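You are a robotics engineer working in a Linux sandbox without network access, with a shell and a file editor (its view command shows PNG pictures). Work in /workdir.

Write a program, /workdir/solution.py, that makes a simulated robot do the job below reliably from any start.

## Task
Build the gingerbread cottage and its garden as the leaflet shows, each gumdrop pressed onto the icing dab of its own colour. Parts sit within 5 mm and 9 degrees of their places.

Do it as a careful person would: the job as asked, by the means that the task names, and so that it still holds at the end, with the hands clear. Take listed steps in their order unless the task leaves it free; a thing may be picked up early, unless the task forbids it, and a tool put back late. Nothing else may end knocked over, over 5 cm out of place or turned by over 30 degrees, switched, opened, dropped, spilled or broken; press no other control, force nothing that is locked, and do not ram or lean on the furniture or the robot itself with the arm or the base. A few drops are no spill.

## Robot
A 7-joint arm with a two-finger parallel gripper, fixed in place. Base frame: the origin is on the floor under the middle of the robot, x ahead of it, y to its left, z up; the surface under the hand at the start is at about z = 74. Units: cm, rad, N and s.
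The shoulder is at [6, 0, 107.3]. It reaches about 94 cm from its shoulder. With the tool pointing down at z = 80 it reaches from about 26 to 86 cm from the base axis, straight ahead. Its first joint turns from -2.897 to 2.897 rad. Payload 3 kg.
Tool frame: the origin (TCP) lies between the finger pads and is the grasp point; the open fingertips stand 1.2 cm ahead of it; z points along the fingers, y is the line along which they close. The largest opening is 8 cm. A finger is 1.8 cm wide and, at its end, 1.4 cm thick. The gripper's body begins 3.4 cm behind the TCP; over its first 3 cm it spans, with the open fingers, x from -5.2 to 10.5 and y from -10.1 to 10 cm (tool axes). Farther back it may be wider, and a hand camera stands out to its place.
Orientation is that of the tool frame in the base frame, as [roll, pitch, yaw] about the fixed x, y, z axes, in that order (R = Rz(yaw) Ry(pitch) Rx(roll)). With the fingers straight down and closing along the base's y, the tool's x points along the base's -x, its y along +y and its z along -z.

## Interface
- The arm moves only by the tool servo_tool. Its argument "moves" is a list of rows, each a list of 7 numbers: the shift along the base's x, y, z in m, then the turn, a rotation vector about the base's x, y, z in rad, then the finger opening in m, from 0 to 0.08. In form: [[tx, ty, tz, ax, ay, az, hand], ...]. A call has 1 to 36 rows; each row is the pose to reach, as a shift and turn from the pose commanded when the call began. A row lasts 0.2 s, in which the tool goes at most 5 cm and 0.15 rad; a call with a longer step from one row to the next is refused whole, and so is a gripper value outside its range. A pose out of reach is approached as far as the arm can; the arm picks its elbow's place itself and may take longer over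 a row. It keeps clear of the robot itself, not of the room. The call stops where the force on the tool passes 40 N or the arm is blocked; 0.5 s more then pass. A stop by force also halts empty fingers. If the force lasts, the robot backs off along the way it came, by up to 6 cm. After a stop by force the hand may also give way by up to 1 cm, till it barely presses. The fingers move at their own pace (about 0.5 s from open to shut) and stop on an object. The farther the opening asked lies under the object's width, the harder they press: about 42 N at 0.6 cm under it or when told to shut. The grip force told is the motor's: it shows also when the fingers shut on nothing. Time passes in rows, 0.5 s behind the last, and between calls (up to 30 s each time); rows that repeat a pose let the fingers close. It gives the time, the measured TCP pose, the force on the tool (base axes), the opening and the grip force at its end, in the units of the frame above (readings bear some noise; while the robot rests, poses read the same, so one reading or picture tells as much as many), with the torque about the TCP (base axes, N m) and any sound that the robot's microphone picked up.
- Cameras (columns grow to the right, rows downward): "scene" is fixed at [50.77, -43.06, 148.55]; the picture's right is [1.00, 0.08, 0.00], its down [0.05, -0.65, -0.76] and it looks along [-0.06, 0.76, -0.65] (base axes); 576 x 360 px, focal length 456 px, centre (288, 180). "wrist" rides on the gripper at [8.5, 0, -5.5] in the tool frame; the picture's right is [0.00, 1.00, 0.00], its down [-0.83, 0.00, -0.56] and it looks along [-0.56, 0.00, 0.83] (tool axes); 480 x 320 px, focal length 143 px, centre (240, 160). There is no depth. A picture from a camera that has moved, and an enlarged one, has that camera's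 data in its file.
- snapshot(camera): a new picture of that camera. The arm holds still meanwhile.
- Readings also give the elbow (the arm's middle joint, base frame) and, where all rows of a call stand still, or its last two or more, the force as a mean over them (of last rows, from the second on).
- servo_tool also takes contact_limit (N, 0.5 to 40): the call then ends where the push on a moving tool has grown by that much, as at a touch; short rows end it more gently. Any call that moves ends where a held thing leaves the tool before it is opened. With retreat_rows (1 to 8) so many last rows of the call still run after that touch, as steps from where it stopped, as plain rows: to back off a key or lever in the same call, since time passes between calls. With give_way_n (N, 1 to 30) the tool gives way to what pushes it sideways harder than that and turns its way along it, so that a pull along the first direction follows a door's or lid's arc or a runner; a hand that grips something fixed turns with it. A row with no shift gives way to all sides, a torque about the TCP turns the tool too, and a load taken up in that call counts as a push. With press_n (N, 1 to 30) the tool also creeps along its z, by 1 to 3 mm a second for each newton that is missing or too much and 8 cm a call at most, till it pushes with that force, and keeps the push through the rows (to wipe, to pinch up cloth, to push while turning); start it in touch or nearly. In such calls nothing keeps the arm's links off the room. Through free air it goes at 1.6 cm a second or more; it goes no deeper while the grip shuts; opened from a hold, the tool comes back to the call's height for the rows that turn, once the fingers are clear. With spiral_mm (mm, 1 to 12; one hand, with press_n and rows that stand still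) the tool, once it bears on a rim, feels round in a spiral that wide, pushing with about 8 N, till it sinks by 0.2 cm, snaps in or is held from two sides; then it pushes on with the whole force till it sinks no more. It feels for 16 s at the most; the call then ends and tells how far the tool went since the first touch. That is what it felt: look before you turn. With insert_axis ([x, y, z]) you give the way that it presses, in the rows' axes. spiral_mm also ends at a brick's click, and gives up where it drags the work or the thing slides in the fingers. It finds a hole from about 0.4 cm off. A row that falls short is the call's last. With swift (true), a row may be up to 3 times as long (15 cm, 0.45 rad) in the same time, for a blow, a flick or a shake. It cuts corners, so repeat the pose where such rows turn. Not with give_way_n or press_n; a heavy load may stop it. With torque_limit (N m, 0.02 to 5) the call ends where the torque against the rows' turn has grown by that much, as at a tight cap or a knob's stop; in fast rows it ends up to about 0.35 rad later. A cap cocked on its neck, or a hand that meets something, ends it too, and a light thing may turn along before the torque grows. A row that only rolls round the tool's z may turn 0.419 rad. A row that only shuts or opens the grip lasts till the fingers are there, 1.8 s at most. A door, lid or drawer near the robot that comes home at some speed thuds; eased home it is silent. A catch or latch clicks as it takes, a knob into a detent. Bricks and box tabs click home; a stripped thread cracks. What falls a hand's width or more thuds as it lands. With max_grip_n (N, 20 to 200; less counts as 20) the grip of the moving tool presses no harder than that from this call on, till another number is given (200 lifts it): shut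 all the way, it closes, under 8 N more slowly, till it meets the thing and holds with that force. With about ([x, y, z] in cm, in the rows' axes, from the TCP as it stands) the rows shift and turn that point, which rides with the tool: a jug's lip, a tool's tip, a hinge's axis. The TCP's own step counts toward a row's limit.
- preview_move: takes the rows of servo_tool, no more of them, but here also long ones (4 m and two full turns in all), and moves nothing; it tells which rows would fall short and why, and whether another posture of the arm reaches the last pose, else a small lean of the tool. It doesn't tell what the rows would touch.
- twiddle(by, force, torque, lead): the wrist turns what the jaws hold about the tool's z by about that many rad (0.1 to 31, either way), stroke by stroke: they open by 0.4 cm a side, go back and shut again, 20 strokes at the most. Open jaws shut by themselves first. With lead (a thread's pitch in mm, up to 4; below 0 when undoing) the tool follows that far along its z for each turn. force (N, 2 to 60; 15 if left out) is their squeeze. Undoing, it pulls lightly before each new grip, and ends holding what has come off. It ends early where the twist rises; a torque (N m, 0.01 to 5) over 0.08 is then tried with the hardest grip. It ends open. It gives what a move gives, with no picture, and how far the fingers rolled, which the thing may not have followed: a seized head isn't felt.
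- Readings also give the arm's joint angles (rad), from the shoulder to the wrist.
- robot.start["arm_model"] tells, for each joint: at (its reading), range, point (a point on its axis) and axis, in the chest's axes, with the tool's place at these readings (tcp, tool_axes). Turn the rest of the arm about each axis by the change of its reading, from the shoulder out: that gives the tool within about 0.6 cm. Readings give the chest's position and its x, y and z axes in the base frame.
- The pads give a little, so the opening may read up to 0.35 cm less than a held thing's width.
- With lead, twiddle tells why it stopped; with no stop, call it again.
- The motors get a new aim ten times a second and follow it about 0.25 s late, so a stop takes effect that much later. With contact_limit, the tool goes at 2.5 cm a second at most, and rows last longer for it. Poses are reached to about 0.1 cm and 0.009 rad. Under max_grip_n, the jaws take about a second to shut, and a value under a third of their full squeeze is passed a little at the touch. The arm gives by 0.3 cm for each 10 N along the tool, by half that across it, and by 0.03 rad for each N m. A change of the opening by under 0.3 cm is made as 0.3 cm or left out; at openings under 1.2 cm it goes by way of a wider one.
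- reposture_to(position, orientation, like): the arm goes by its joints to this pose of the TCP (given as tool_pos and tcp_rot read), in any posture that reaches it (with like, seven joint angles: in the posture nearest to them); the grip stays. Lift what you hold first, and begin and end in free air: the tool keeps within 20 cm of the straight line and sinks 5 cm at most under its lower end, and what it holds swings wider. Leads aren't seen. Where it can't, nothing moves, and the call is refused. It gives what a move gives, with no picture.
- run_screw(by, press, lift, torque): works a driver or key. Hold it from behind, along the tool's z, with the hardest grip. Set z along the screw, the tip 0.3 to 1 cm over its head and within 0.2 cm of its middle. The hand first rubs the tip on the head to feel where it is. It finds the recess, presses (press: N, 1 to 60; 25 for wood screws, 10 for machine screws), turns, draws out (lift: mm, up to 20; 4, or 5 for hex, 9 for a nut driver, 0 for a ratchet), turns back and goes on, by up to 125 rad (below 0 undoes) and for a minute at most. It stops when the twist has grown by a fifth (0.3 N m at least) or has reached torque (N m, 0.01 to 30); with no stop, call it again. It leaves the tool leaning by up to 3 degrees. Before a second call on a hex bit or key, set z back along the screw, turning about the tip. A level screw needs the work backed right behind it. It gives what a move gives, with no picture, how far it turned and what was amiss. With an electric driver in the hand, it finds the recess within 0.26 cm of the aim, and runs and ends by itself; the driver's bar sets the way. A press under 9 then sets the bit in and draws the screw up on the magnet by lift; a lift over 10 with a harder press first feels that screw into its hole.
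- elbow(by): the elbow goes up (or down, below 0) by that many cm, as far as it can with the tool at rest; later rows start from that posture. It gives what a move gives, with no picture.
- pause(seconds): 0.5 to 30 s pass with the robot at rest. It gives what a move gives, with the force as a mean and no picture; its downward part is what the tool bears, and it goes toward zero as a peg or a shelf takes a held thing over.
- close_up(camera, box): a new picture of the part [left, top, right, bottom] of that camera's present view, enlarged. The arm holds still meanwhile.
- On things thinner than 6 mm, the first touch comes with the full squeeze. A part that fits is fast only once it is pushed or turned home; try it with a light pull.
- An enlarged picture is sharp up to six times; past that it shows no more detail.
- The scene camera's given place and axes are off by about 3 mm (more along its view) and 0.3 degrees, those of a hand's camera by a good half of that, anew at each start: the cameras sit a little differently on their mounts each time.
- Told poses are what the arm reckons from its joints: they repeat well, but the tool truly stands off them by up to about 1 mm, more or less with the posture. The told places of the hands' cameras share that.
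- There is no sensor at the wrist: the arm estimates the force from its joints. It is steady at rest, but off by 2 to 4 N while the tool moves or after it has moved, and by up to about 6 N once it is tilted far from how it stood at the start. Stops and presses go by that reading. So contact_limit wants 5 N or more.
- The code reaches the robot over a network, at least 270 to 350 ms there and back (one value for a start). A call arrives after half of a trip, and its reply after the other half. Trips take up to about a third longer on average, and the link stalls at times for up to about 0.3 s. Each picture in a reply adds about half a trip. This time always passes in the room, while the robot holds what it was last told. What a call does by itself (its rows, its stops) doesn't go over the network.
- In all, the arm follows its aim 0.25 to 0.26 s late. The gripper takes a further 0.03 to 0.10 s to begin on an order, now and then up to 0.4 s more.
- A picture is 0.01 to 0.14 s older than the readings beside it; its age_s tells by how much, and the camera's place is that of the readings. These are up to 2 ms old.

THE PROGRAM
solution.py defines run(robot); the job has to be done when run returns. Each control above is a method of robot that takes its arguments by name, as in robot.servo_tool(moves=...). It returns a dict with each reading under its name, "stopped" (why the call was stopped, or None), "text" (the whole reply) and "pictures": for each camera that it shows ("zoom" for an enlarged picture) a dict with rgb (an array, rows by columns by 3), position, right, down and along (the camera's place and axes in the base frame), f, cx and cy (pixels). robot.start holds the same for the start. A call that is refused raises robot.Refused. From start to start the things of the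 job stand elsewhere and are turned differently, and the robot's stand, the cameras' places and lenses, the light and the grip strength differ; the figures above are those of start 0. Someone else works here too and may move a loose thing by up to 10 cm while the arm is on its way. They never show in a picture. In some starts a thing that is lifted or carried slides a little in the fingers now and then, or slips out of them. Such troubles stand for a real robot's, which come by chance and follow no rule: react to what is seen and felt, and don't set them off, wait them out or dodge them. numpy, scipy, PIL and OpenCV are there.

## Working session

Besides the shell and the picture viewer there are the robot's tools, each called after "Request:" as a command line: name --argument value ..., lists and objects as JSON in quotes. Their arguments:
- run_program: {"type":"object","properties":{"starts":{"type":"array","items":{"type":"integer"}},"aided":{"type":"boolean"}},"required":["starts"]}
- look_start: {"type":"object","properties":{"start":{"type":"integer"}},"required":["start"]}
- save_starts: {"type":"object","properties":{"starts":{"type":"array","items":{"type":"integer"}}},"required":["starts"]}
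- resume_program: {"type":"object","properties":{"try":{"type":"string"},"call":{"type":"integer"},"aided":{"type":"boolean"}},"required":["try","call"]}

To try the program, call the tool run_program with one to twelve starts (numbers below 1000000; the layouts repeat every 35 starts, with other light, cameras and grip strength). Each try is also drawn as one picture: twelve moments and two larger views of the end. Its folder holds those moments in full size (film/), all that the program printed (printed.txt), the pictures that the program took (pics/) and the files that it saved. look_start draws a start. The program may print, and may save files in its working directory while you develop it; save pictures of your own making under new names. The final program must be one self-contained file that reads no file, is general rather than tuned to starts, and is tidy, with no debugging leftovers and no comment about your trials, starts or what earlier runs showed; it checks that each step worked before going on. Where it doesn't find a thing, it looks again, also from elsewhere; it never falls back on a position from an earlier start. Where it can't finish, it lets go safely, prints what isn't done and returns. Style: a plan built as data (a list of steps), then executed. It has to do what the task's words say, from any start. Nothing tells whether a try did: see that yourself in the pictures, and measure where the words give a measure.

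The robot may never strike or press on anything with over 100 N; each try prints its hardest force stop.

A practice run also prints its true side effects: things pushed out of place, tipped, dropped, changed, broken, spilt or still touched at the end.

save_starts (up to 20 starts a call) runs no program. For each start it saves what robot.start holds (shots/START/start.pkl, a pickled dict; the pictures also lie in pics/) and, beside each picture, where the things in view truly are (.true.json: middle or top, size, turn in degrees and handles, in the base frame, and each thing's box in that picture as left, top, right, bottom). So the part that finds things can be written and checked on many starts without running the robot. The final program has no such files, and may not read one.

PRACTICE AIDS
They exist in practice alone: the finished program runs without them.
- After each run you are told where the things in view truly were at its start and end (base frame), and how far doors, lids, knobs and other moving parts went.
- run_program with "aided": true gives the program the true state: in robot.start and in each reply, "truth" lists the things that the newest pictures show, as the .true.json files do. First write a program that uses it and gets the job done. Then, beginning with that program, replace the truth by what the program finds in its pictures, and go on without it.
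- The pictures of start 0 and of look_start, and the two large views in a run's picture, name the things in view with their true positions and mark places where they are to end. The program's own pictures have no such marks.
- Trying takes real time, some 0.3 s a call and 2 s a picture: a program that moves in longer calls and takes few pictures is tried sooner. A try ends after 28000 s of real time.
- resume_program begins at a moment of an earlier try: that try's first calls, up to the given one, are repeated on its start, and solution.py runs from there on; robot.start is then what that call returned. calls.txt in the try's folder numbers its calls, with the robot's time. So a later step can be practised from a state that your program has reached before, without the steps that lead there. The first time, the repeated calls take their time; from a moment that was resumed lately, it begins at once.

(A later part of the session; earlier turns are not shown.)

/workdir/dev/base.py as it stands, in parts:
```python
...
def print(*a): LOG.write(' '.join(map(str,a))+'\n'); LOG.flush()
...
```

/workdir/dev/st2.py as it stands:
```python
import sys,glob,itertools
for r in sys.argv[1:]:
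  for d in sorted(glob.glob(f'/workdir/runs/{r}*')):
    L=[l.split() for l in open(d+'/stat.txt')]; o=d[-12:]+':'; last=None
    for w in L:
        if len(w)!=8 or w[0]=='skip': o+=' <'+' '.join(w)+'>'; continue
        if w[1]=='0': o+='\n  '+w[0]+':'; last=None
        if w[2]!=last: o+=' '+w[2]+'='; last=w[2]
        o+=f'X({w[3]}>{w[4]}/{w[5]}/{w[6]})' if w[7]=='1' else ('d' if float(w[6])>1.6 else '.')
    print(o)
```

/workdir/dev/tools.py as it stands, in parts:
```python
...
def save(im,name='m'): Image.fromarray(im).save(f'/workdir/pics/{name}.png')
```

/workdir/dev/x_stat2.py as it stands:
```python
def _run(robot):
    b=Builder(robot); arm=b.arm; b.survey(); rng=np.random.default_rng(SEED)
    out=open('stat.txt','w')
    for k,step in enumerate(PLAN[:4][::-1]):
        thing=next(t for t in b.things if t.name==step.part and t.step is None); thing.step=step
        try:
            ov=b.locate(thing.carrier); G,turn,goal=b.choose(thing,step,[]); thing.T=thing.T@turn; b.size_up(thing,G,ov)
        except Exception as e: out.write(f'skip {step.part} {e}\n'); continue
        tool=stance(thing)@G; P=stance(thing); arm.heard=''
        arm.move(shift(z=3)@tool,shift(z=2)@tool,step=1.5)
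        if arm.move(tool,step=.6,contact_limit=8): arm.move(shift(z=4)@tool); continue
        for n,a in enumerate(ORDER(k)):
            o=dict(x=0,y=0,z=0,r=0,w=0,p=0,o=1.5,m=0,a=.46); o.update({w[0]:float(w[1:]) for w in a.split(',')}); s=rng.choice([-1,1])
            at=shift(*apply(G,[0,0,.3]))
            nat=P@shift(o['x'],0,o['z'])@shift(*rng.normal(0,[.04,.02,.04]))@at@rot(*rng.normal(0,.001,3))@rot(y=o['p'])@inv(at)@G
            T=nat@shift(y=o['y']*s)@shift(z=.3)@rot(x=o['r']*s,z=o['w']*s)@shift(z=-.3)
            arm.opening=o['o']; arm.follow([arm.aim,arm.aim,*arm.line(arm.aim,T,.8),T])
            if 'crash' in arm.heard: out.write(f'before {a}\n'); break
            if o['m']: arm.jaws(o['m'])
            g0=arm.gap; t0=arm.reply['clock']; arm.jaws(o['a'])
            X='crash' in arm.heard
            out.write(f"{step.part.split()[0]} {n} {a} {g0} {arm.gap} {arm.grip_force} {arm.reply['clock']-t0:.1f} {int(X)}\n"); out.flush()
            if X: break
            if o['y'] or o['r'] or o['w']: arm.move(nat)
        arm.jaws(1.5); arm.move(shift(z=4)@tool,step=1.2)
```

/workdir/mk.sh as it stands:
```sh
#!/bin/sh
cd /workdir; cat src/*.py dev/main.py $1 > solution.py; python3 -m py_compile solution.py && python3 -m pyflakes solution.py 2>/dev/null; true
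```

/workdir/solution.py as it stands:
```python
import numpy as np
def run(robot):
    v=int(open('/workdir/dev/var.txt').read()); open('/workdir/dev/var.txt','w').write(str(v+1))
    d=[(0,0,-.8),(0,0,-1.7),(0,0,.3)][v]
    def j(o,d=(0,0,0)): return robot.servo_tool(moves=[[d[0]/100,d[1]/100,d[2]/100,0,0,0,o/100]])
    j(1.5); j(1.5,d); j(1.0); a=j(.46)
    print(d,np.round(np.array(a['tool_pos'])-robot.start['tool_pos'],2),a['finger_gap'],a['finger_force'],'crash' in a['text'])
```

```bash
cd /workdir; cat dev/v1.py | head -30; python3 -c "
from PIL import Image
a=[Image.open(f'runs/077_start146/pics/{n}_zoom.png') for n in ('076','099')]
print([i.size for i in a])
m=Image.new('RGB',(sum(i.width for i in a),max(i.height for i in a)));x=0
for i in a: m.paste(i,(x,0)); x+=i.width
m.thumbnail((1300,700)); m.save('pics/m.png')"
```

```text
from rp import *
def show(run,ns,cols=4,scale=.8,k=1):
    S=shots(run); ims=[]; tags=[]
    for n in ns:
        nx=min([m for m in S if m>n] or [n]); b,v=at(run,n); b2,_=at(run,nx); items=[]
        if b.held:
            i=b.things.index(b.held); same=b2.held is not None and b2.things.index(b2.held)==i
            items.append((b.held.shape,v.tool@(b2.hold if same else b.hold),b.blockers(b.held)))
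        items.append((b.board.shape,b2.board.T,b.blockers(b.board)))
        for t in b2.things[2:]:
            if t is not b2.held and t.T is not None and not(b.held and b.things.index(b.held)==b2.things.index(t)) and np.linalg.norm((t.T-v.tool)[:2,3])<4 and t.kind!='rack': items.append((t.shape,t.T,b2.blockers(t)))
        ims.append(overlay(v,items,k) if OV else np.clip(v.rgb*200,0,255).astype(np.uint8)); tags.append(n)
    sheet(ims,cols,tags,scale)
OV=True
if __name__=='__main__':
    run=sys.argv[1]; a=sys.argv[2:]
    if 'raw' in a: OV=False; a.remove('raw')
    S=sorted(shots(run)); ns=[]
    for x in a:
        if '-' in x: lo,hi=map(int,x.split('-')); ns+=[n for n in S if lo<=n<=hi]
        else: ns.append(int(x))
    show(run,ns,cols=min(4,len(ns)) if len(ns)>4 else 2,scale=.75 if len(ns)>4 else 1.3)
[(480, 320), (480, 320)]
```

View /workdir/pics/m.png

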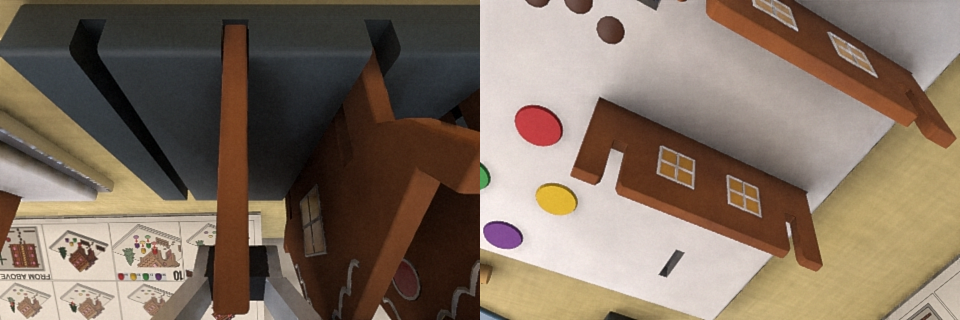

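```bash
cd /workdir; cat > /tmp/x.py <<'E'
SEED=2
def ORDER(k):
    if k>1: return []
    return ['z-1.7']*8+['z-1.7,m1.0,a.485']*8+['z-1.7,m1.0,a.35']*4+['z-1.7,a0']*2
E
sed -i 's/for k,step in enumerate(PLAN\[:4\]\[::-1\]):/for k,step in enumerate(PLAN[:4][::-1]):\n        if not ORDER(k): continue/' dev/x_stat2.py; ./mk.sh "dev/x_stat2.py /tmp/x.py"
```

```text
(no output)
```

Request:
run_program --starts '[146,115,135]' --aided true

```text
start 146: the program ran to its end; ended at 117 s after 56 calls; force stops 0; side effects: gb gable0 broken; picture: runs/100_start146/film.png
truly, at the start (base frame, cm): iced cake board middle [70.0, 0.0, 75.1], turned -90.0 degrees; gingerbread side wall middle [74.9, 25.5, 78.2], turned -2.0 degrees; doorway gable middle [75.1, 33.1, 79.7], turned -2.0 degrees; gingerbread roof panel middle [57.9, 25.5, 75.0], turned -130.0 degrees; gingerbread fence middle [77.9, -20.6, 76.9], turned -3.0 degrees; gingerbread side wall middle [74.8, 21.7, 78.2], turned -2.0 degrees; window gable middle [75.0, 29.3, 79.7], turned -2.0 degrees; gingerbread roof panel middle [61.5, 51.3, 75.0], turned 39.0 degrees; gingerbread fence middle [77.7, -24.2, 76.9], turned -3.0 degrees; forked tree half middle [77.2, -35.0, 78.8], turned -3.0 degrees; pointed tree half middle [77.4, -31.4, 79.1], turned -3.0 degrees; red gingerbread door middle [77.6, -27.8, 77.3], turned -3.0 degrees; wafer roll middle [58.7, -18.9, 74.7], turned 99.0 degrees; red gumdrop middle [62.9, -30.2, 75.5], turned -71.0 degrees; yellow gumdrop middle [61.5, -39.4, 75.5], turned -123.0 degrees; green gumdrop middle [69.7, -24.8, 75.5], turned -116.0 degrees
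truly, at the end (base frame, cm): iced cake board middle [70.0, 0.0, 75.1], turned -90.0 degrees; gingerbread side wall middle [74.9, 25.4, 78.2], turned -2.0 degrees; doorway gable middle [-1015.0, -1430.0, -5995.1], turned -1.0 degrees; gingerbread roof panel middle [57.9, 25.5, 75.0], turned -130.0 degrees; gingerbread fence middle [77.9, -20.6, 76.9], turned -3.0 degrees; gingerbread side wall middle [74.8, 21.7, 78.2], turned -2.0 degrees; window gable middle [75.0, 28.8, 79.7], turned -2.0 degrees; gingerbread roof panel middle [61.5, 51.3, 75.0], turned 39.0 degrees; gingerbread fence middle [77.7, -24.2, 76.9], turned -3.0 degrees; forked tree half middle [77.2, -35.0, 78.8], turned -3.0 degrees; pointed tree half middle [77.4, -31.4, 79.1], turned -3.0 degrees; red gingerbread door middle [77.6, -27.8, 77.3], turned -3.0 degrees; wafer roll middle [58.7, -18.9, 74.7], turned 99.0 degrees; red gumdrop middle [62.9, -30.2, 75.5], turned -71.0 degrees; yellow gumdrop middle [61.5, -39.4, 75.5], turned -123.0 degrees; green gumdrop middle [69.7, -24.8, 75.5], turned -116.0 degrees

start 115: the program ran to its end; ended at 89 s after 42 calls; force stops 0; side effects: gb gable0 broken; picture: runs/100_start115/film.png
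truly, at the start (base frame, cm): iced cake board middle [52.9, -3.9, 75.1], turned 15.0 degrees; gingerbread side wall middle [65.4, 21.4, 78.2], turned 11.0 degrees; doorway gable middle [63.9, 28.8, 79.7], turned 11.0 degrees; gingerbread roof panel middle [47.5, 44.9, 75.0], turned 154.0 degrees; gingerbread fence middle [62.9, -31.6, 76.9], turned 5.0 degrees; gingerbread side wall middle [66.1, 17.6, 78.2], turned 11.0 degrees; window gable middle [64.6, 25.1, 79.7], turned 11.0 degrees; gingerbread roof panel middle [44.7, 24.3, 75.0], turned -116.0 degrees; gingerbread fence middle [63.2, -35.2, 76.9], turned 5.0 degrees; forked tree half middle [64.0, -46.0, 78.8], turned 5.0 degrees; pointed tree half middle [63.7, -42.4, 79.1], turned 5.0 degrees; red gingerbread door middle [63.4, -38.8, 77.3], turned 5.0 degrees; wafer roll middle [39.2, -29.3, 74.7], turned -167.0 degrees; red gumdrop middle [51.2, -26.9, 75.5], turned -154.0 degrees; yellow gumdrop middle [77.1, -31.2, 75.0], turned -33.0 degrees; green gumdrop middle [72.3, -24.5, 75.0], turned 178.0 degrees
truly, at the end (base frame, cm): iced cake board middle [52.9, -3.9, 75.1], turned 15.0 degrees; gingerbread side wall middle [65.4, 21.4, 78.2], turned 11.0 degrees; doorway gable middle [-1030.6, -1434.6, -5995.1], turned 11.0 degrees; gingerbread roof panel middle [47.5, 44.9, 75.0], turned 154.0 degrees; gingerbread fence middle [62.9, -31.6, 76.9], turned 5.0 degrees; gingerbread side wall middle [66.1, 17.6, 78.2], turned 11.0 degrees; window gable middle [64.7, 24.6, 79.7], turned 11.0 degrees; gingerbread roof panel middle [44.7, 24.3, 75.0], turned -116.0 degrees; gingerbread fence middle [63.2, -35.2, 76.9], turned 5.0 degrees; forked tree half middle [64.0, -46.0, 78.8], turned 5.0 degrees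; pointed tree half middle [63.7, -42.4, 79.1], turned 5.0 degrees; red gingerbread door middle [63.4, -38.8, 77.3], turned 5.0 degrees; wafer roll middle [39.2, -29.3, 74.7], turned -167.0 degrees; red gumdrop middle [51.2, -26.9, 75.5], turned -154.0 degrees; yellow gumdrop middle [77.1, -31.2, 75.0], turned -33.0 degrees; green gumdrop middle [72.3, -24.5, 75.0], turned 178.0 degrees

start 135: the program ran to its end; ended at 172 s after 96 calls; force stops 0; side effects: gb gable0 broken; gb gable1 broken; picture: runs/100_start135/film.png
truly, at the start (base frame, cm): iced cake board middle [49.8, 37.0, 75.1], turned -43.0 degrees; gingerbread side wall middle [34.1, 58.1, 78.2], turned 55.0 degrees; doorway gable middle [27.8, 62.4, 79.7], turned 55.0 degrees; gingerbread roof panel middle [19.0, 40.9, 75.0], turned 47.0 degrees; gingerbread fence middle [73.9, 27.3, 76.9], turned 22.0 degrees; gingerbread side wall middle [37.2, 55.9, 78.2], turned 55.0 degrees; window gable middle [30.9, 60.2, 79.7], turned 55.0 degrees; gingerbread roof panel middle [8.4, 54.9, 75.0], turned 110.0 degrees; gingerbread fence middle [75.3, 24.0, 76.9], turned 22.0 degrees; forked tree half middle [79.3, 14.0, 78.8], turned 22.0 degrees; pointed tree half middle [78.0, 17.3, 79.1], turned 22.0 degrees; red gingerbread door middle [76.6, 20.7, 77.3], turned 22.0 degrees; wafer roll middle [41.6, 16.1, 74.7], turned -6.0 degrees; red gumdrop middle [81.0, 4.3, 75.0], turned -13.0 degrees; yellow gumdrop middle [60.4, -2.7, 75.0], turned 173.0 degrees; green gumdrop middle [60.3, 21.7, 75.0], turned -101.0 degrees
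truly, at the end (base frame, cm): iced cake board middle [49.8, 37.0, 75.1], turned -43.0 degrees; gingerbread side wall middle [34.1, 58.0, 78.2], turned 55.0 degrees; doorway gable middle [289.9, -1746.5, -5995.1], turned 55.0 degrees; gingerbread roof panel middle [19.0, 40.9, 75.0], turned 47.0 degrees; gingerbread fence middle [73.9, 27.3, 76.9], turned 22.0 degrees; gingerbread side wall middle [37.2, 55.8, 78.2], turned 55.0 degrees; window gable middle [7.1, -2029.4, -5995.1], turned 55.0 degrees; gingerbread roof panel middle [8.4, 54.9, 75.0], turned 110.0 degrees; gingerbread fence middle [75.3, 24.0, 76.9], turned 22.0 degrees; forked tree half middle [79.3, 14.0, 78.8], turned 22.0 degrees; pointed tree half middle [78.0, 17.3, 79.1], turned 22.0 degrees; red gingerbread door middle [76.6, 20.7, 77.3], turned 22.0 degrees; wafer roll middle [41.6, 16.1, 74.7], turned -6.0 degrees; red gumdrop middle [81.0, 4.3, 75.0], turned -13.0 degrees; yellow gumdrop middle [60.4, -2.7, 75.0], turned 173.0 degrees; green gumdrop middle [60.3, 21.7, 75.0], turned -101.0 degrees
```

```bash
cd /workdir; python3 dev/st2.py 100
```

```text
100_start115:
  doorway: z-1.7=.X(1.5>0.6/23.0/2.0) <skip window gable the window gable has been moved>
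100_start135:
  doorway: z-1.7=........ z-1.7,m1.0,a.485=.d...X(1.01>0.62/16.1/1.9)
  window: z-1.7=........ z-1.7,m1.0,a.485=..X(1.01>0.41/0.1/1.8)
100_start146:
  doorway: z-1.7=........ z-1.7,m1.0,a.485=X(0.99>0.68/24.5/1.4) <skip window gable the window gable has been moved>
```

```bash
cd /workdir; cat > solution.py <<'E'
import numpy as np, collections
def run(robot):
    t=[robot.start['clock']]; rng=np.random.default_rng(0)
    def j(o,d=(0,0,0),n=1):
        a=robot.servo_tool(moves=[[d[0]/100,d[1]/100,d[2]/100,0,0,0,o/100]]*n); dt=a['clock']-t[0]; t[0]=a['clock']
        return a['finger_gap'],a['finger_force'],dt,'crash' in a['text']
    print(j(.46)); j(2.4); j(2.4,(0,0,3)); j(0); j(2.4); j(2.4,(-2.5,.08,-2)); j(2.4,(0,0,-3.2)); print(j(1.5),j(.46))
    for pre,ask,n in [((1.5,),.46,100),((1.5,1.0),.485,14),((1.5,1.0),.42,10),((1.5,1.0),.44,14),((1.5,),.42,10),((1.5,),.49,14),((1.5,),.35,8)]:
        R=[]
        for _ in range(n):
            for p in pre: j(p)
            R.append(j(ask))
        print(pre,ask,*[f"{g:.2f}/{f:.0f}/{dt:.1f}{'X'*x}" for g,f,dt,x in R if n<50 or dt>1.5 or not 3.5<f<6.5 or x])
E
```

```text
(no output)
```

Request:
resume_program --try "077_start146" --call 110 --aided true

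```text
start 146: the program ran to its end; ended at 716 s after 387 calls; force stops 0; side effects: gb gable0 broken; picture: runs/101_start146/film.png
truly, at the start (base frame, cm): iced cake board middle [70.0, 0.0, 75.1], turned -90.0 degrees; gingerbread side wall middle [74.9, 25.5, 78.2], turned -2.0 degrees; doorway gable middle [75.1, 33.1, 79.7], turned -2.0 degrees; gingerbread roof panel middle [57.9, 25.5, 75.0], turned -130.0 degrees; gingerbread fence middle [77.9, -20.6, 76.9], turned -3.0 degrees; gingerbread side wall middle [74.8, 21.7, 78.2], turned -2.0 degrees; window gable middle [75.0, 29.3, 79.7], turned -2.0 degrees; gingerbread roof panel middle [61.5, 51.3, 75.0], turned 39.0 degrees; gingerbread fence middle [77.7, -24.2, 76.9], turned -3.0 degrees; forked tree half middle [77.2, -35.0, 78.8], turned -3.0 degrees; pointed tree half middle [77.4, -31.4, 79.1], turned -3.0 degrees; red gingerbread door middle [77.6, -27.8, 77.3], turned -3.0 degrees; wafer roll middle [58.7, -18.9, 74.7], turned 99.0 degrees; red gumdrop middle [62.9, -30.2, 75.5], turned -71.0 degrees; yellow gumdrop middle [61.5, -39.4, 75.5], turned -123.0 degrees; green gumdrop middle [69.7, -24.8, 75.5], turned -116.0 degrees
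truly, at the end (base frame, cm): iced cake board middle [70.0, 0.0, 75.1], turned -90.0 degrees; gingerbread side wall middle [73.5, 0.3, 78.4], turned 0.0 degrees; doorway gable middle [-1015.0, -1430.0, -5995.1], turned -2.0 degrees; gingerbread roof panel middle [57.9, 25.5, 75.0], turned -130.0 degrees; gingerbread fence middle [77.9, -20.6, 76.9], turned -3.0 degrees; gingerbread side wall middle [73.5, 8.7, 78.4], turned 0.0 degrees; window gable middle [78.3, 4.5, 80.9], turned 90.0 degrees; gingerbread roof panel middle [61.5, 51.3, 75.0], turned 39.0 degrees; gingerbread fence middle [77.7, -24.2, 76.9], turned -3.0 degrees; forked tree half middle [77.2, -35.0, 78.8], turned -3.0 degrees; pointed tree half middle [77.4, -31.4, 79.1], turned -3.0 degrees; red gingerbread door middle [77.6, -27.8, 77.3], turned -3.0 degrees; wafer roll middle [58.7, -18.9, 74.7], turned 99.0 degrees; red gumdrop middle [62.9, -30.2, 75.5], turned -71.0 degrees; yellow gumdrop middle [61.5, -39.4, 75.5], turned -123.0 degrees; green gumdrop middle [69.7, -24.8, 75.5], turned -116.0 degrees
(0.65, 23.8, 1.0999999999999943, True)
(1.5, 0.1, 1.1999999999999886, False) (0.61, 22.8, 1.0999999999999943, False)
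(1.5,) 0.46 0.41/0/1.4 0.37/0/1.3 0.37/0/1.3 0.37/0/1.1 0.54/0/1.1 0.51/0/1.4 0.41/0/1.1 0.41/0/1.0 0.44/0/1.2 0.48/0/1.3 0.54/0/1.3 0.51/0/1.1 0.41/0/1.1 0.41/0/1.3 0.41/0/1.2 0.41/0/1.2 0.44/0/1.3 0.48/0/1.3 0.37/0/1.3 0.51/0/1.3 0.44/0/1.4 0.48/0/1.4 0.37/0/1.2 0.37/0/1.3 0.54/0/1.1 0.51/0/1.5 0.37/0/1.5 0.37/0/1.3 0.37/0/1.1 0.54/0/1.3 0.44/0/1.3 0.51/0/1.3 0.41/0/1.3 0.41/0/1.3 0.41/0/1.3 0.41/0/1.3 0.44/0/1.4 0.51/0/1.3 0.37/0/1.4 0.37/0/1.2 0.37/0/1.3 0.54/0/1.3 0.48/0/1.4 0.54/0/1.4 0.48/0/1.4 0.54/0/1.3 0.48/0/1.0 0.54/0/1.3 0.48/0/1.1 0.37/0/1.3 0.54/0/1.2 0.48/0/1.3 0.54/0/1.2 0.48/0/1.3 0.54/0/1.1 0.48/0/1.3 0.54/0/1.5 0.44/0/1.3 0.51/0/1.5 0.41/0/1.3 0.41/0/1.3 0.44/0/1.3 0.48/0/1.3 0.37/0/1.3 0.54/0/1.3 0.48/0/1.2 0.37/0/1.3 0.37/0/1.4 0.54/0/1.1 0.51/0/1.2 0.41/0/1.3 0.44/0/1.3 0.48/0/1.3 0.54/0/1.3 0.48/0/1.2 0.37/0/1.3 0.37/0/1.3 0.37/0/1.3 0.51/0/1.3 0.44/0/1.2 0.48/0/1.3 0.51/0/1.3 0.44/0/1.3 0.51/0/1.3 0.37/0/1.3 0.37/0/1.2 0.37/0/1.4 0.54/0/1.3 0.48/0/1.3 0.37/0/1.4 0.37/0/1.3 0.51/0/1.3 0.44/0/1.3 0.48/0/1.1 0.51/0/1.0 0.44/0/1.3 0.48/0/1.1 0.54/0/1.3 0.51/0/1.2 0.37/0/1.3
(1.5, 1.0) 0.485 0.54/0/1.3 0.44/0/1.4 0.48/0/1.6 0.48/0/1.5 0.44/0/1.3 0.41/0/1.5 0.44/0/1.2 0.48/0/1.2 0.48/0/1.3 0.44/0/1.4 0.48/0/1.3 0.54/0/1.4 0.48/0/1.3 0.48/0/1.5
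(1.5, 1.0) 0.42 0.48/0/1.3 0.37/0/1.2 0.41/0/1.3 0.44/0/1.3 0.48/0/1.3 0.44/0/1.3 0.48/0/1.3 0.34/0/1.4 0.48/0/1.2 0.44/0/1.3
(1.5, 1.0) 0.44 0.37/0/1.3 0.54/0/1.3 0.48/0/1.3 0.48/0/1.5 0.51/0/1.9 0.41/0/1.1 0.41/0/1.2 0.41/0/1.4 0.44/0/1.1 0.48/0/1.3 0.37/0/1.4 0.41/0/1.5 0.44/0/1.4 0.48/0/1.3
(1.5,) 0.42 0.37/0/1.4 0.34/0/1.3 0.44/0/1.3 0.51/0/1.3 0.41/0/1.3 0.44/0/1.0 0.48/0/1.1 0.34/0/1.2 0.51/0/1.3 0.41/0/1.3
(1.5,) 0.49 0.41/0/1.3 0.41/0/1.2 0.41/0/1.1 0.41/0/1.1 0.44/0/1.3 0.48/0/1.1 0.54/0/1.4 0.48/0/1.1 0.54/0/1.1 0.48/0/1.3 0.54/0/1.1 0.51/0/1.1 0.41/0/1.3 0.41/0/1.1
(1.5,) 0.35 0.41/0/1.4 0.44/0/1.3 0.24/0/1.3 0.31/0/1.1 0.41/0/1.0 0.44/0/1.2 0.27/0/1.3 0.37/0/1.3
```

```bash
cd /workdir; cat > /tmp/x.py <<'E'
SEED=3
def ORDER(k):
    V=['o1.6,a.49','o1.5,a.49','o1.4,a.49','o1.2,a.49']; V=V[k:]+V[:k]
    return [v for v in V for _ in range(10)]+[v+(',z.9' if k>1 else ',w.03') for v in V for _ in range(5)]
E
./mk.sh "dev/x_stat2.py /tmp/x.py"
```

```text
(no output)
```

Request:
run_program --starts '[146,115]' --aided true

```text
start 146: the program ran to its end; ended at 653 s after 395 calls; force stops 0; side effects: gb wall0 broken; gb wall1 broken; picture: runs/102_start146/film.png
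truly, at the start (base frame, cm): iced cake board middle [70.0, 0.0, 75.1], turned -90.0 degrees; gingerbread side wall middle [74.9, 25.5, 78.2], turned -2.0 degrees; doorway gable middle [75.1, 33.1, 79.7], turned -2.0 degrees; gingerbread roof panel middle [57.9, 25.5, 75.0], turned -130.0 degrees; gingerbread fence middle [77.9, -20.6, 76.9], turned -3.0 degrees; gingerbread side wall middle [74.8, 21.7, 78.2], turned -2.0 degrees; window gable middle [75.0, 29.3, 79.7], turned -2.0 degrees; gingerbread roof panel middle [61.5, 51.3, 75.0], turned 39.0 degrees; gingerbread fence middle [77.7, -24.2, 76.9], turned -3.0 degrees; forked tree half middle [77.2, -35.0, 78.8], turned -3.0 degrees; pointed tree half middle [77.4, -31.4, 79.1], turned -3.0 degrees; red gingerbread door middle [77.6, -27.8, 77.3], turned -3.0 degrees; wafer roll middle [58.7, -18.9, 74.7], turned 99.0 degrees; red gumdrop middle [62.9, -30.2, 75.5], turned -71.0 degrees; yellow gumdrop middle [61.5, -39.4, 75.5], turned -123.0 degrees; green gumdrop middle [69.7, -24.8, 75.5], turned -116.0 degrees
truly, at the end (base frame, cm): iced cake board middle [70.0, 0.0, 75.1], turned -90.0 degrees; gingerbread side wall middle [-915.0, -1430.0, -5996.6], turned -2.0 degrees; doorway gable middle [75.0, 33.0, 79.7], turned -2.0 degrees; gingerbread roof panel middle [57.9, 25.5, 75.0], turned -130.0 degrees; gingerbread fence middle [77.9, -20.6, 76.9], turned -3.0 degrees; gingerbread side wall middle [-1315.0, -1430.0, -5996.6], turned -2.0 degrees; window gable middle [74.9, 29.2, 79.7], turned -2.0 degrees; gingerbread roof panel middle [61.5, 51.3, 75.0], turned 39.0 degrees; gingerbread fence middle [77.7, -24.2, 76.9], turned -3.0 degrees; forked tree half middle [77.2, -35.0, 78.8],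 turned -3.0 degrees; pointed tree half middle [77.4, -31.4, 79.1], turned -3.0 degrees; red gingerbread door middle [77.6, -27.8, 77.3], turned -3.0 degrees; wafer roll middle [58.7, -18.9, 74.7], turned 99.0 degrees; red gumdrop middle [62.9, -30.2, 75.5], turned -71.0 degrees; yellow gumdrop middle [61.5, -39.4, 75.5], turned -123.0 degrees; green gumdrop middle [69.7, -24.8, 75.5], turned -116.0 degrees

start 115: the program ran to its end; ended at 162 s after 83 calls; force stops 0; side effects: gb gable0 broken; gb gable1 broken; picture: runs/102_start115/film.png
truly, at the start (base frame, cm): iced cake board middle [52.9, -3.9, 75.1], turned 15.0 degrees; gingerbread side wall middle [65.4, 21.4, 78.2], turned 11.0 degrees; doorway gable middle [63.9, 28.8, 79.7], turned 11.0 degrees; gingerbread roof panel middle [47.5, 44.9, 75.0], turned 154.0 degrees; gingerbread fence middle [62.9, -31.6, 76.9], turned 5.0 degrees; gingerbread side wall middle [66.1, 17.6, 78.2], turned 11.0 degrees; window gable middle [64.6, 25.1, 79.7], turned 11.0 degrees; gingerbread roof panel middle [44.7, 24.3, 75.0], turned -116.0 degrees; gingerbread fence middle [63.2, -35.2, 76.9], turned 5.0 degrees; forked tree half middle [64.0, -46.0, 78.8], turned 5.0 degrees; pointed tree half middle [63.7, -42.4, 79.1], turned 5.0 degrees; red gingerbread door middle [63.4, -38.8, 77.3], turned 5.0 degrees; wafer roll middle [39.2, -29.3, 74.7], turned -167.0 degrees; red gumdrop middle [51.2, -26.9, 75.5], turned -154.0 degrees; yellow gumdrop middle [77.1, -31.2, 75.0], turned -33.0 degrees; green gumdrop middle [72.3, -24.5, 75.0], turned 178.0 degrees
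truly, at the end (base frame, cm): iced cake board middle [52.9, -3.9, 75.1], turned 15.0 degrees; gingerbread side wall middle [66.1, 21.7, 78.2], turned 11.0 degrees; doorway gable middle [-1030.6, -1434.6, -5995.1], turned 11.0 degrees; gingerbread roof panel middle [47.5, 44.9, 75.0], turned 154.0 degrees; gingerbread fence middle [62.9, -31.6, 76.9], turned 5.0 degrees; gingerbread side wall middle [67.2, 18.1, 78.2], turned 11.0 degrees; window gable middle [-1430.7, -1433.9, -5995.1], turned 11.0 degrees; gingerbread roof panel middle [44.7, 24.3, 75.0], turned -116.0 degrees; gingerbread fence middle [63.2, -35.2, 76.9], turned 5.0 degrees; forked tree half middle [64.0, -46.0, 78.8], turned 5.0 degrees; pointed tree half middle [63.7, -42.4, 79.1], turned 5.0 degrees; red gingerbread door middle [63.4, -38.8, 77.3], turned 5.0 degrees; wafer roll middle [39.2, -29.3, 74.7], turned -167.0 degrees; red gumdrop middle [51.2, -26.9, 75.5], turned -154.0 degrees; yellow gumdrop middle [77.1, -31.2, 75.0], turned -33.0 degrees; green gumdrop middle [72.3, -24.5, 75.0], turned 178.0 degrees
```

```bash
cd /workdir; python3 dev/st2.py 102
```

```text
102_start115:
  doorway: o1.6,a.49=.......... o1.5,a.49=X(1.5>0.76/37.6/1.2)
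102_start146:
  doorway: o1.6,a.49=.......... o1.5,a.49=.......... o1.4,a.49=.......... o1.2,a.49=.......... o1.6,a.49,w.03=..... o1.5,a.49,w.03=..... o1.4,a.49,w.03=..... o1.2,a.49,w.03=.....
  window: o1.5,a.49=.......... o1.4,a.49=.......... o1.2,a.49=.......... o1.6,a.49=.......... o1.5,a.49,w.03=..... o1.4,a.49,w.03=..... o1.2,a.49,w.03=..... o1.6,a.49,w.03=.....
  wall: o1.4,a.49=.......X(1.39>0.41/0.1/1.6)
  wall: o1.2,a.49=.......... o1.6,a.49=.......X(1.6>0.41/0.1/1.7)
```

```bash
cd /workdir; ls runs/102_start146/film | head -20; python3 -c "
from PIL import Image; import glob
f=sorted(glob.glob('runs/102_start146/film/*'))
i=Image.open(f[-1]); print(f[-1],i.size)
i=Image.open('runs/102_start146/film.png'); print(i.size); w,h=i.size; i=i.crop((0,int(h*.55),w,h)); i.thumbnail((1400,700)); i.save('pics/m.png')"
```

```text
00_0s.png
01_31s.png
02_76s.png
03_101s.png
04_128s.png
05_161s.png
06_213s.png
07_266s.png
08_331s.png
09_409s.png
10_534s.png
11_653s.png
runs/102_start146/film/11_653s.png (640, 400)
(1280, 1000)
```

View /workdir/pics/m.png

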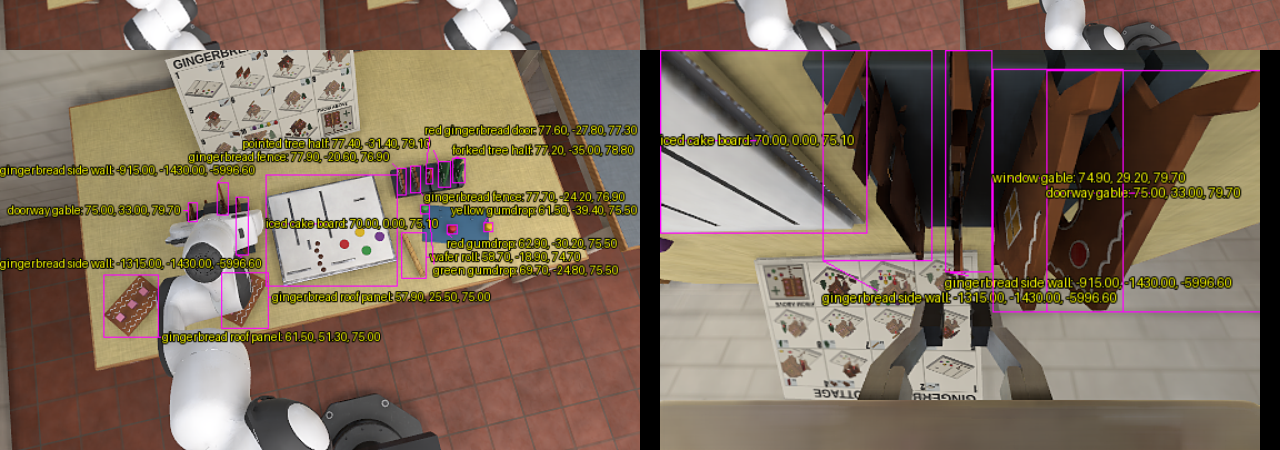

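```bash
cd /workdir && ./mk.sh && wc -l src/* solution.py && cat mk.sh && cat src/a_core.py
```

```text
   225 src/a_core.py
   177 src/b_shapes.py
   270 src/c_view.py
   280 src/d_scene.py
   101 src/e_plan.py
   468 src/f_build.py
  1571 solution.py
  3092 total
#!/bin/sh
cd /workdir; cat src/*.py dev/main.py $1 > solution.py; python3 -m py_compile solution.py && python3 -m pyflakes solution.py 2>/dev/null; true
import contextlib
import itertools
from collections import namedtuple

import cv2
import numpy as np
from scipy import ndimage
from scipy.spatial import cKDTree
from scipy.spatial.transform import Rotation

TABLE = 74.0
UP = np.array([0.0, 0.0, 1.0])


class Trouble(Exception):
    """Something didn't go as it should."""


# ------------------------------------------------------------------ poses (4 x 4, cm)

def pose(at=(0, 0, 0), turn=(0, 0, 0)):
    T = np.eye(4)
    T[:3, :3] = cv2.Rodrigues(np.array(turn, float))[0]
    T[:3, 3] = at
    return T


def shift(x=0.0, y=0.0, z=0.0):
    return pose((x, y, z))


def rot(x=0.0, y=0.0, z=0.0):
    return pose(turn=(x, y, z))


def inv(T):
    U = np.eye(4)
    U[:3, :3] = T[:3, :3].T
    U[:3, 3] = -T[:3, :3].T @ T[:3, 3]
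    return U


def apply(T, points):
    return np.asarray(points, float) @ T[:3, :3].T + T[:3, 3]


def rotvec(T):
    return Rotation.from_matrix(T[:3, :3]).as_rotvec()


def yaw_of(T):
    return np.arctan2(T[1, 0], T[0, 0])


def wrap(angle):
    return (angle + np.pi) % (2 * np.pi) - np.pi


def unit(v):
    return v / np.maximum(np.linalg.norm(v, axis=-1, keepdims=True), 1e-9)


def lean(tool):
    """How far the fingers point away from straight down."""
    return np.arctan2(np.hypot(*tool[:2, 2]), -tool[2, 2])


def hand_down(heading, tilt=0.0):
    """Fingers down, the camera looking along heading; tilt swings the fingers that way."""
    return rot(z=heading) @ rot(y=np.pi - tilt)


# ------------------------------------------------------------------ the arm

class Arm:
    """Kinematics and motion. Keeps the commanded pose, from which the rows count."""

    def __init__(self, robot):
        self.robot = robot
        start, model = robot.start, robot.start["arm_model"]
        chest = shift(*start["chest position"])
        chest[:3, :3] = np.array(start["chest axes"]).T
        self.points = apply(chest, model["point"])
        self.axes = unit(np.array(model["axis"]) @ chest[:3, :3].T)
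        self.zero = np.array(model["at"])
        self.limits = np.array(model["range"])
        self.shoulder = self.points[0]
        self.read(start)
        self.home = self.tool.copy()
        self.aim = self.tool.copy()
        self.opening = 8.0
        self.heard = ""
        self.trust = 0.0

    def read(self, reply):
        self.reply = reply
        self.tool = shift(*reply["tool_pos"])
        self.tool[:3, :3] = Rotation.from_euler("xyz", reply["tcp_rot"]).as_matrix()
        self.joints = np.array(reply["joint angles"])
        self.force = np.array(reply["contact_force"])
        self.gap, self.grip_force = reply["finger_gap"], reply["finger_force"]

    def rebase(self, seen):
        """Brings the commanded pose in line with the finer pose that comes with a picture."""
        position = self.trust * self.aim[:3, 3] + (1 - self.trust) * seen[:3, 3]
        self.aim = seen.copy()
        self.aim[:3, 3] = position
        self.trust = 0.4

    def azimuth(self, point):
        return np.arctan2(point[1] - self.shoulder[1], point[0] - self.shoulder[0])

    def radius(self, point):
        return np.hypot(*(point[:2] - self.shoulder[:2]))

    def polar(self, azimuth, radius, z):
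        return np.array([*(self.shoulder[:2] + radius * np.array([np.cos(azimuth), np.sin(azimuth)])), z])

    def forward(self, q):
        """The tool's pose, the joints' points and their axes at the angles q."""
        T, points, axes = np.eye(4), [], []
        for point, axis, angle in zip(self.points, self.axes, q - self.zero):
            points.append(apply(T, point))
            axes.append(T[:3, :3] @ axis)
            step = pose(turn=axis * angle)
            step[:3, 3] = point - step[:3, :3] @ point
            T = T @ step
        return T @ self.home, np.array(points), np.array(axes)

    def solve(self, T, margin=0.12):
        """Elbow-up joint angles for the pose T, or None if it needs a joint within margin of its stop or a stretched arm."""
        azimuth = self.azimuth(T[:3, 3])
        middle = self.limits[6].mean()
        roll = middle + wrap(azimuth - np.arctan2(-T[0, 1], T[1, 1]) - middle)
        q = np.array([azimuth, 0.5, 0.0, 1.6, 0.0, 1.0, roll])
        low, high = self.limits[:, 0] + margin, self.limits[:, 1] - margin
        low[3] = 0.53 + margin
        for _ in range(40):
            now, points, axes = self.forward(q)
            error = np.r_[T[:3, 3] - now[:3, 3], 30 * rotvec(T @ inv(now))]
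            if np.abs(error).max() < 0.05:
                q[6] = middle + wrap(q[6] - middle)
                return q if low[6] < q[6] < high[6] else None
            J = np.c_[np.cross(axes, now[:3, 3] - points), 30 * axes].T
            step = J.T @ np.linalg.solve(J @ J.T + 2 * np.eye(6), error)
            q += step * min(1, 0.5 / np.abs(step).max())
            q[:6] = np.clip(q[:6], low[:6], high[:6])
        return None

    def line(self, start, end, step=4.0, swing=0.13):
        """Poses along the straight way from start to end."""
        way, turn = end[:3, 3] - start[:3, 3], rotvec(end @ inv(start))
        count = int(max(1, np.ceil(np.linalg.norm(way) / step), np.ceil(np.linalg.norm(turn) / swing)))
        poses = []
        for share in np.arange(1, count + 1) / count:
            T = pose(turn=turn * share) @ start
            T[:3, 3] = start[:3, 3] + way * share
            poses.append(T)
        return poses

    def arc(self, start, end, joints, inward):
        """Poses round the shoulder from start to end, rolling the way that leads to the joint angles."""
        (a, lean_a, heading_a), (b, lean_b, heading_b) = (self.stance(T) for T in (start, end))
        b[0] = a[0] + wrap(b[0] - a[0])
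        likely = b[0] - a[0] - (0 if joints is None else joints[6] - self.joints[6])
        spin = likely + wrap(heading_b - heading_a - likely)
        length = np.linalg.norm((b - a) * [max(a[1], b[1]), 1, 1]) + 3 * inward
        turning = abs(spin) + np.linalg.norm(lean_b - lean_a) + abs(b[0] - a[0] - spin) * max(lean(start), lean(end))
        count = int(np.ceil(max(length / 3.6, turning / 0.125)))
        poses = []
        for share in [*(np.arange(count) + 0.5) / max(count, 1), 1]:
            azimuth, radius, z = a + (b - a) * share
            tip = rot(z=azimuth)[:3, :3] @ (lean_a + (lean_b - lean_a) * share)
            at = self.polar(azimuth, radius - inward * np.sin(np.pi * share), z)
            poses.append(pose(at, tip) @ hand_down(heading_a + spin * share))
        return poses

    def stance(self, T):
        """A pose as its azimuth, radius and height, the turn that tips it (in axes that turn with the azimuth), its heading."""
        tip = unit(np.cross(-UP, T[:3, 2])) * lean(T)
        azimuth = self.azimuth(T[:3, 3])
        return (np.array([azimuth, self.radius(T[:3, 3]), T[2, 3]]), rot(z=-azimuth)[:3, :3] @ tip,
                yaw_of(pose(turn=-tip) @ T) + np.pi)

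    def follow(self, poses, **options):
        """Sends the poses as rows. Returns why the arm stopped, or None."""
        poses = list(poses)
        while poses:
            rows = []
            while poses and len(rows) < 36:
                turn = rotvec(poses[0] @ inv(self.aim))
                if rows and np.linalg.norm(turn) > 2.9:
                    break
                last = poses.pop(0)
                rows.append([*(last[:3, 3] - self.aim[:3, 3]) / 100, *turn, self.opening / 100])
            self.read(self.robot.servo_tool(moves=[[float(v) for v in row] for row in rows], **options))
            self.heard += "".join(line for line in self.reply["text"].splitlines() if "heard" in line)
            astray = np.linalg.norm(self.tool[:3, 3] - last[:3, 3]) > 1.0 + 0.08 * np.linalg.norm(self.force)
            if self.reply["stopped"] or astray:
                self.aim, self.trust = self.tool.copy(), 0.0
                return self.reply["stopped"] or "fell short"
            if np.abs(last - self.aim).max() > 2:
                self.trust = 0.0
            self.aim = last
        return None

    def move(self, *ends, step=4.0, swing=0.13, **options):
        poses = [self.aim]
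        for end in ends:
            poses += self.line(poses[-1], end, step, swing)
        return self.follow(poses[1:], **options)

    def twisted(self):
        """Whether the elbow has wandered off sideways or the wrist has flipped over."""
        return abs(self.joints[2]) > 0.6 or abs(self.joints[4]) > 1.3

    def reposture(self, T, joints):
        angles = Rotation.from_matrix(T[:3, :3]).as_euler("xyz")
        self.read(self.robot.reposture_to(position=T[:3, 3].tolist(), orientation=angles.tolist(), like=joints.tolist()))
        self.aim, self.trust = self.tool.copy(), 0.0

    def jaws(self, opening):
        self.opening = opening
        self.follow([self.aim])
        return self.gap
```

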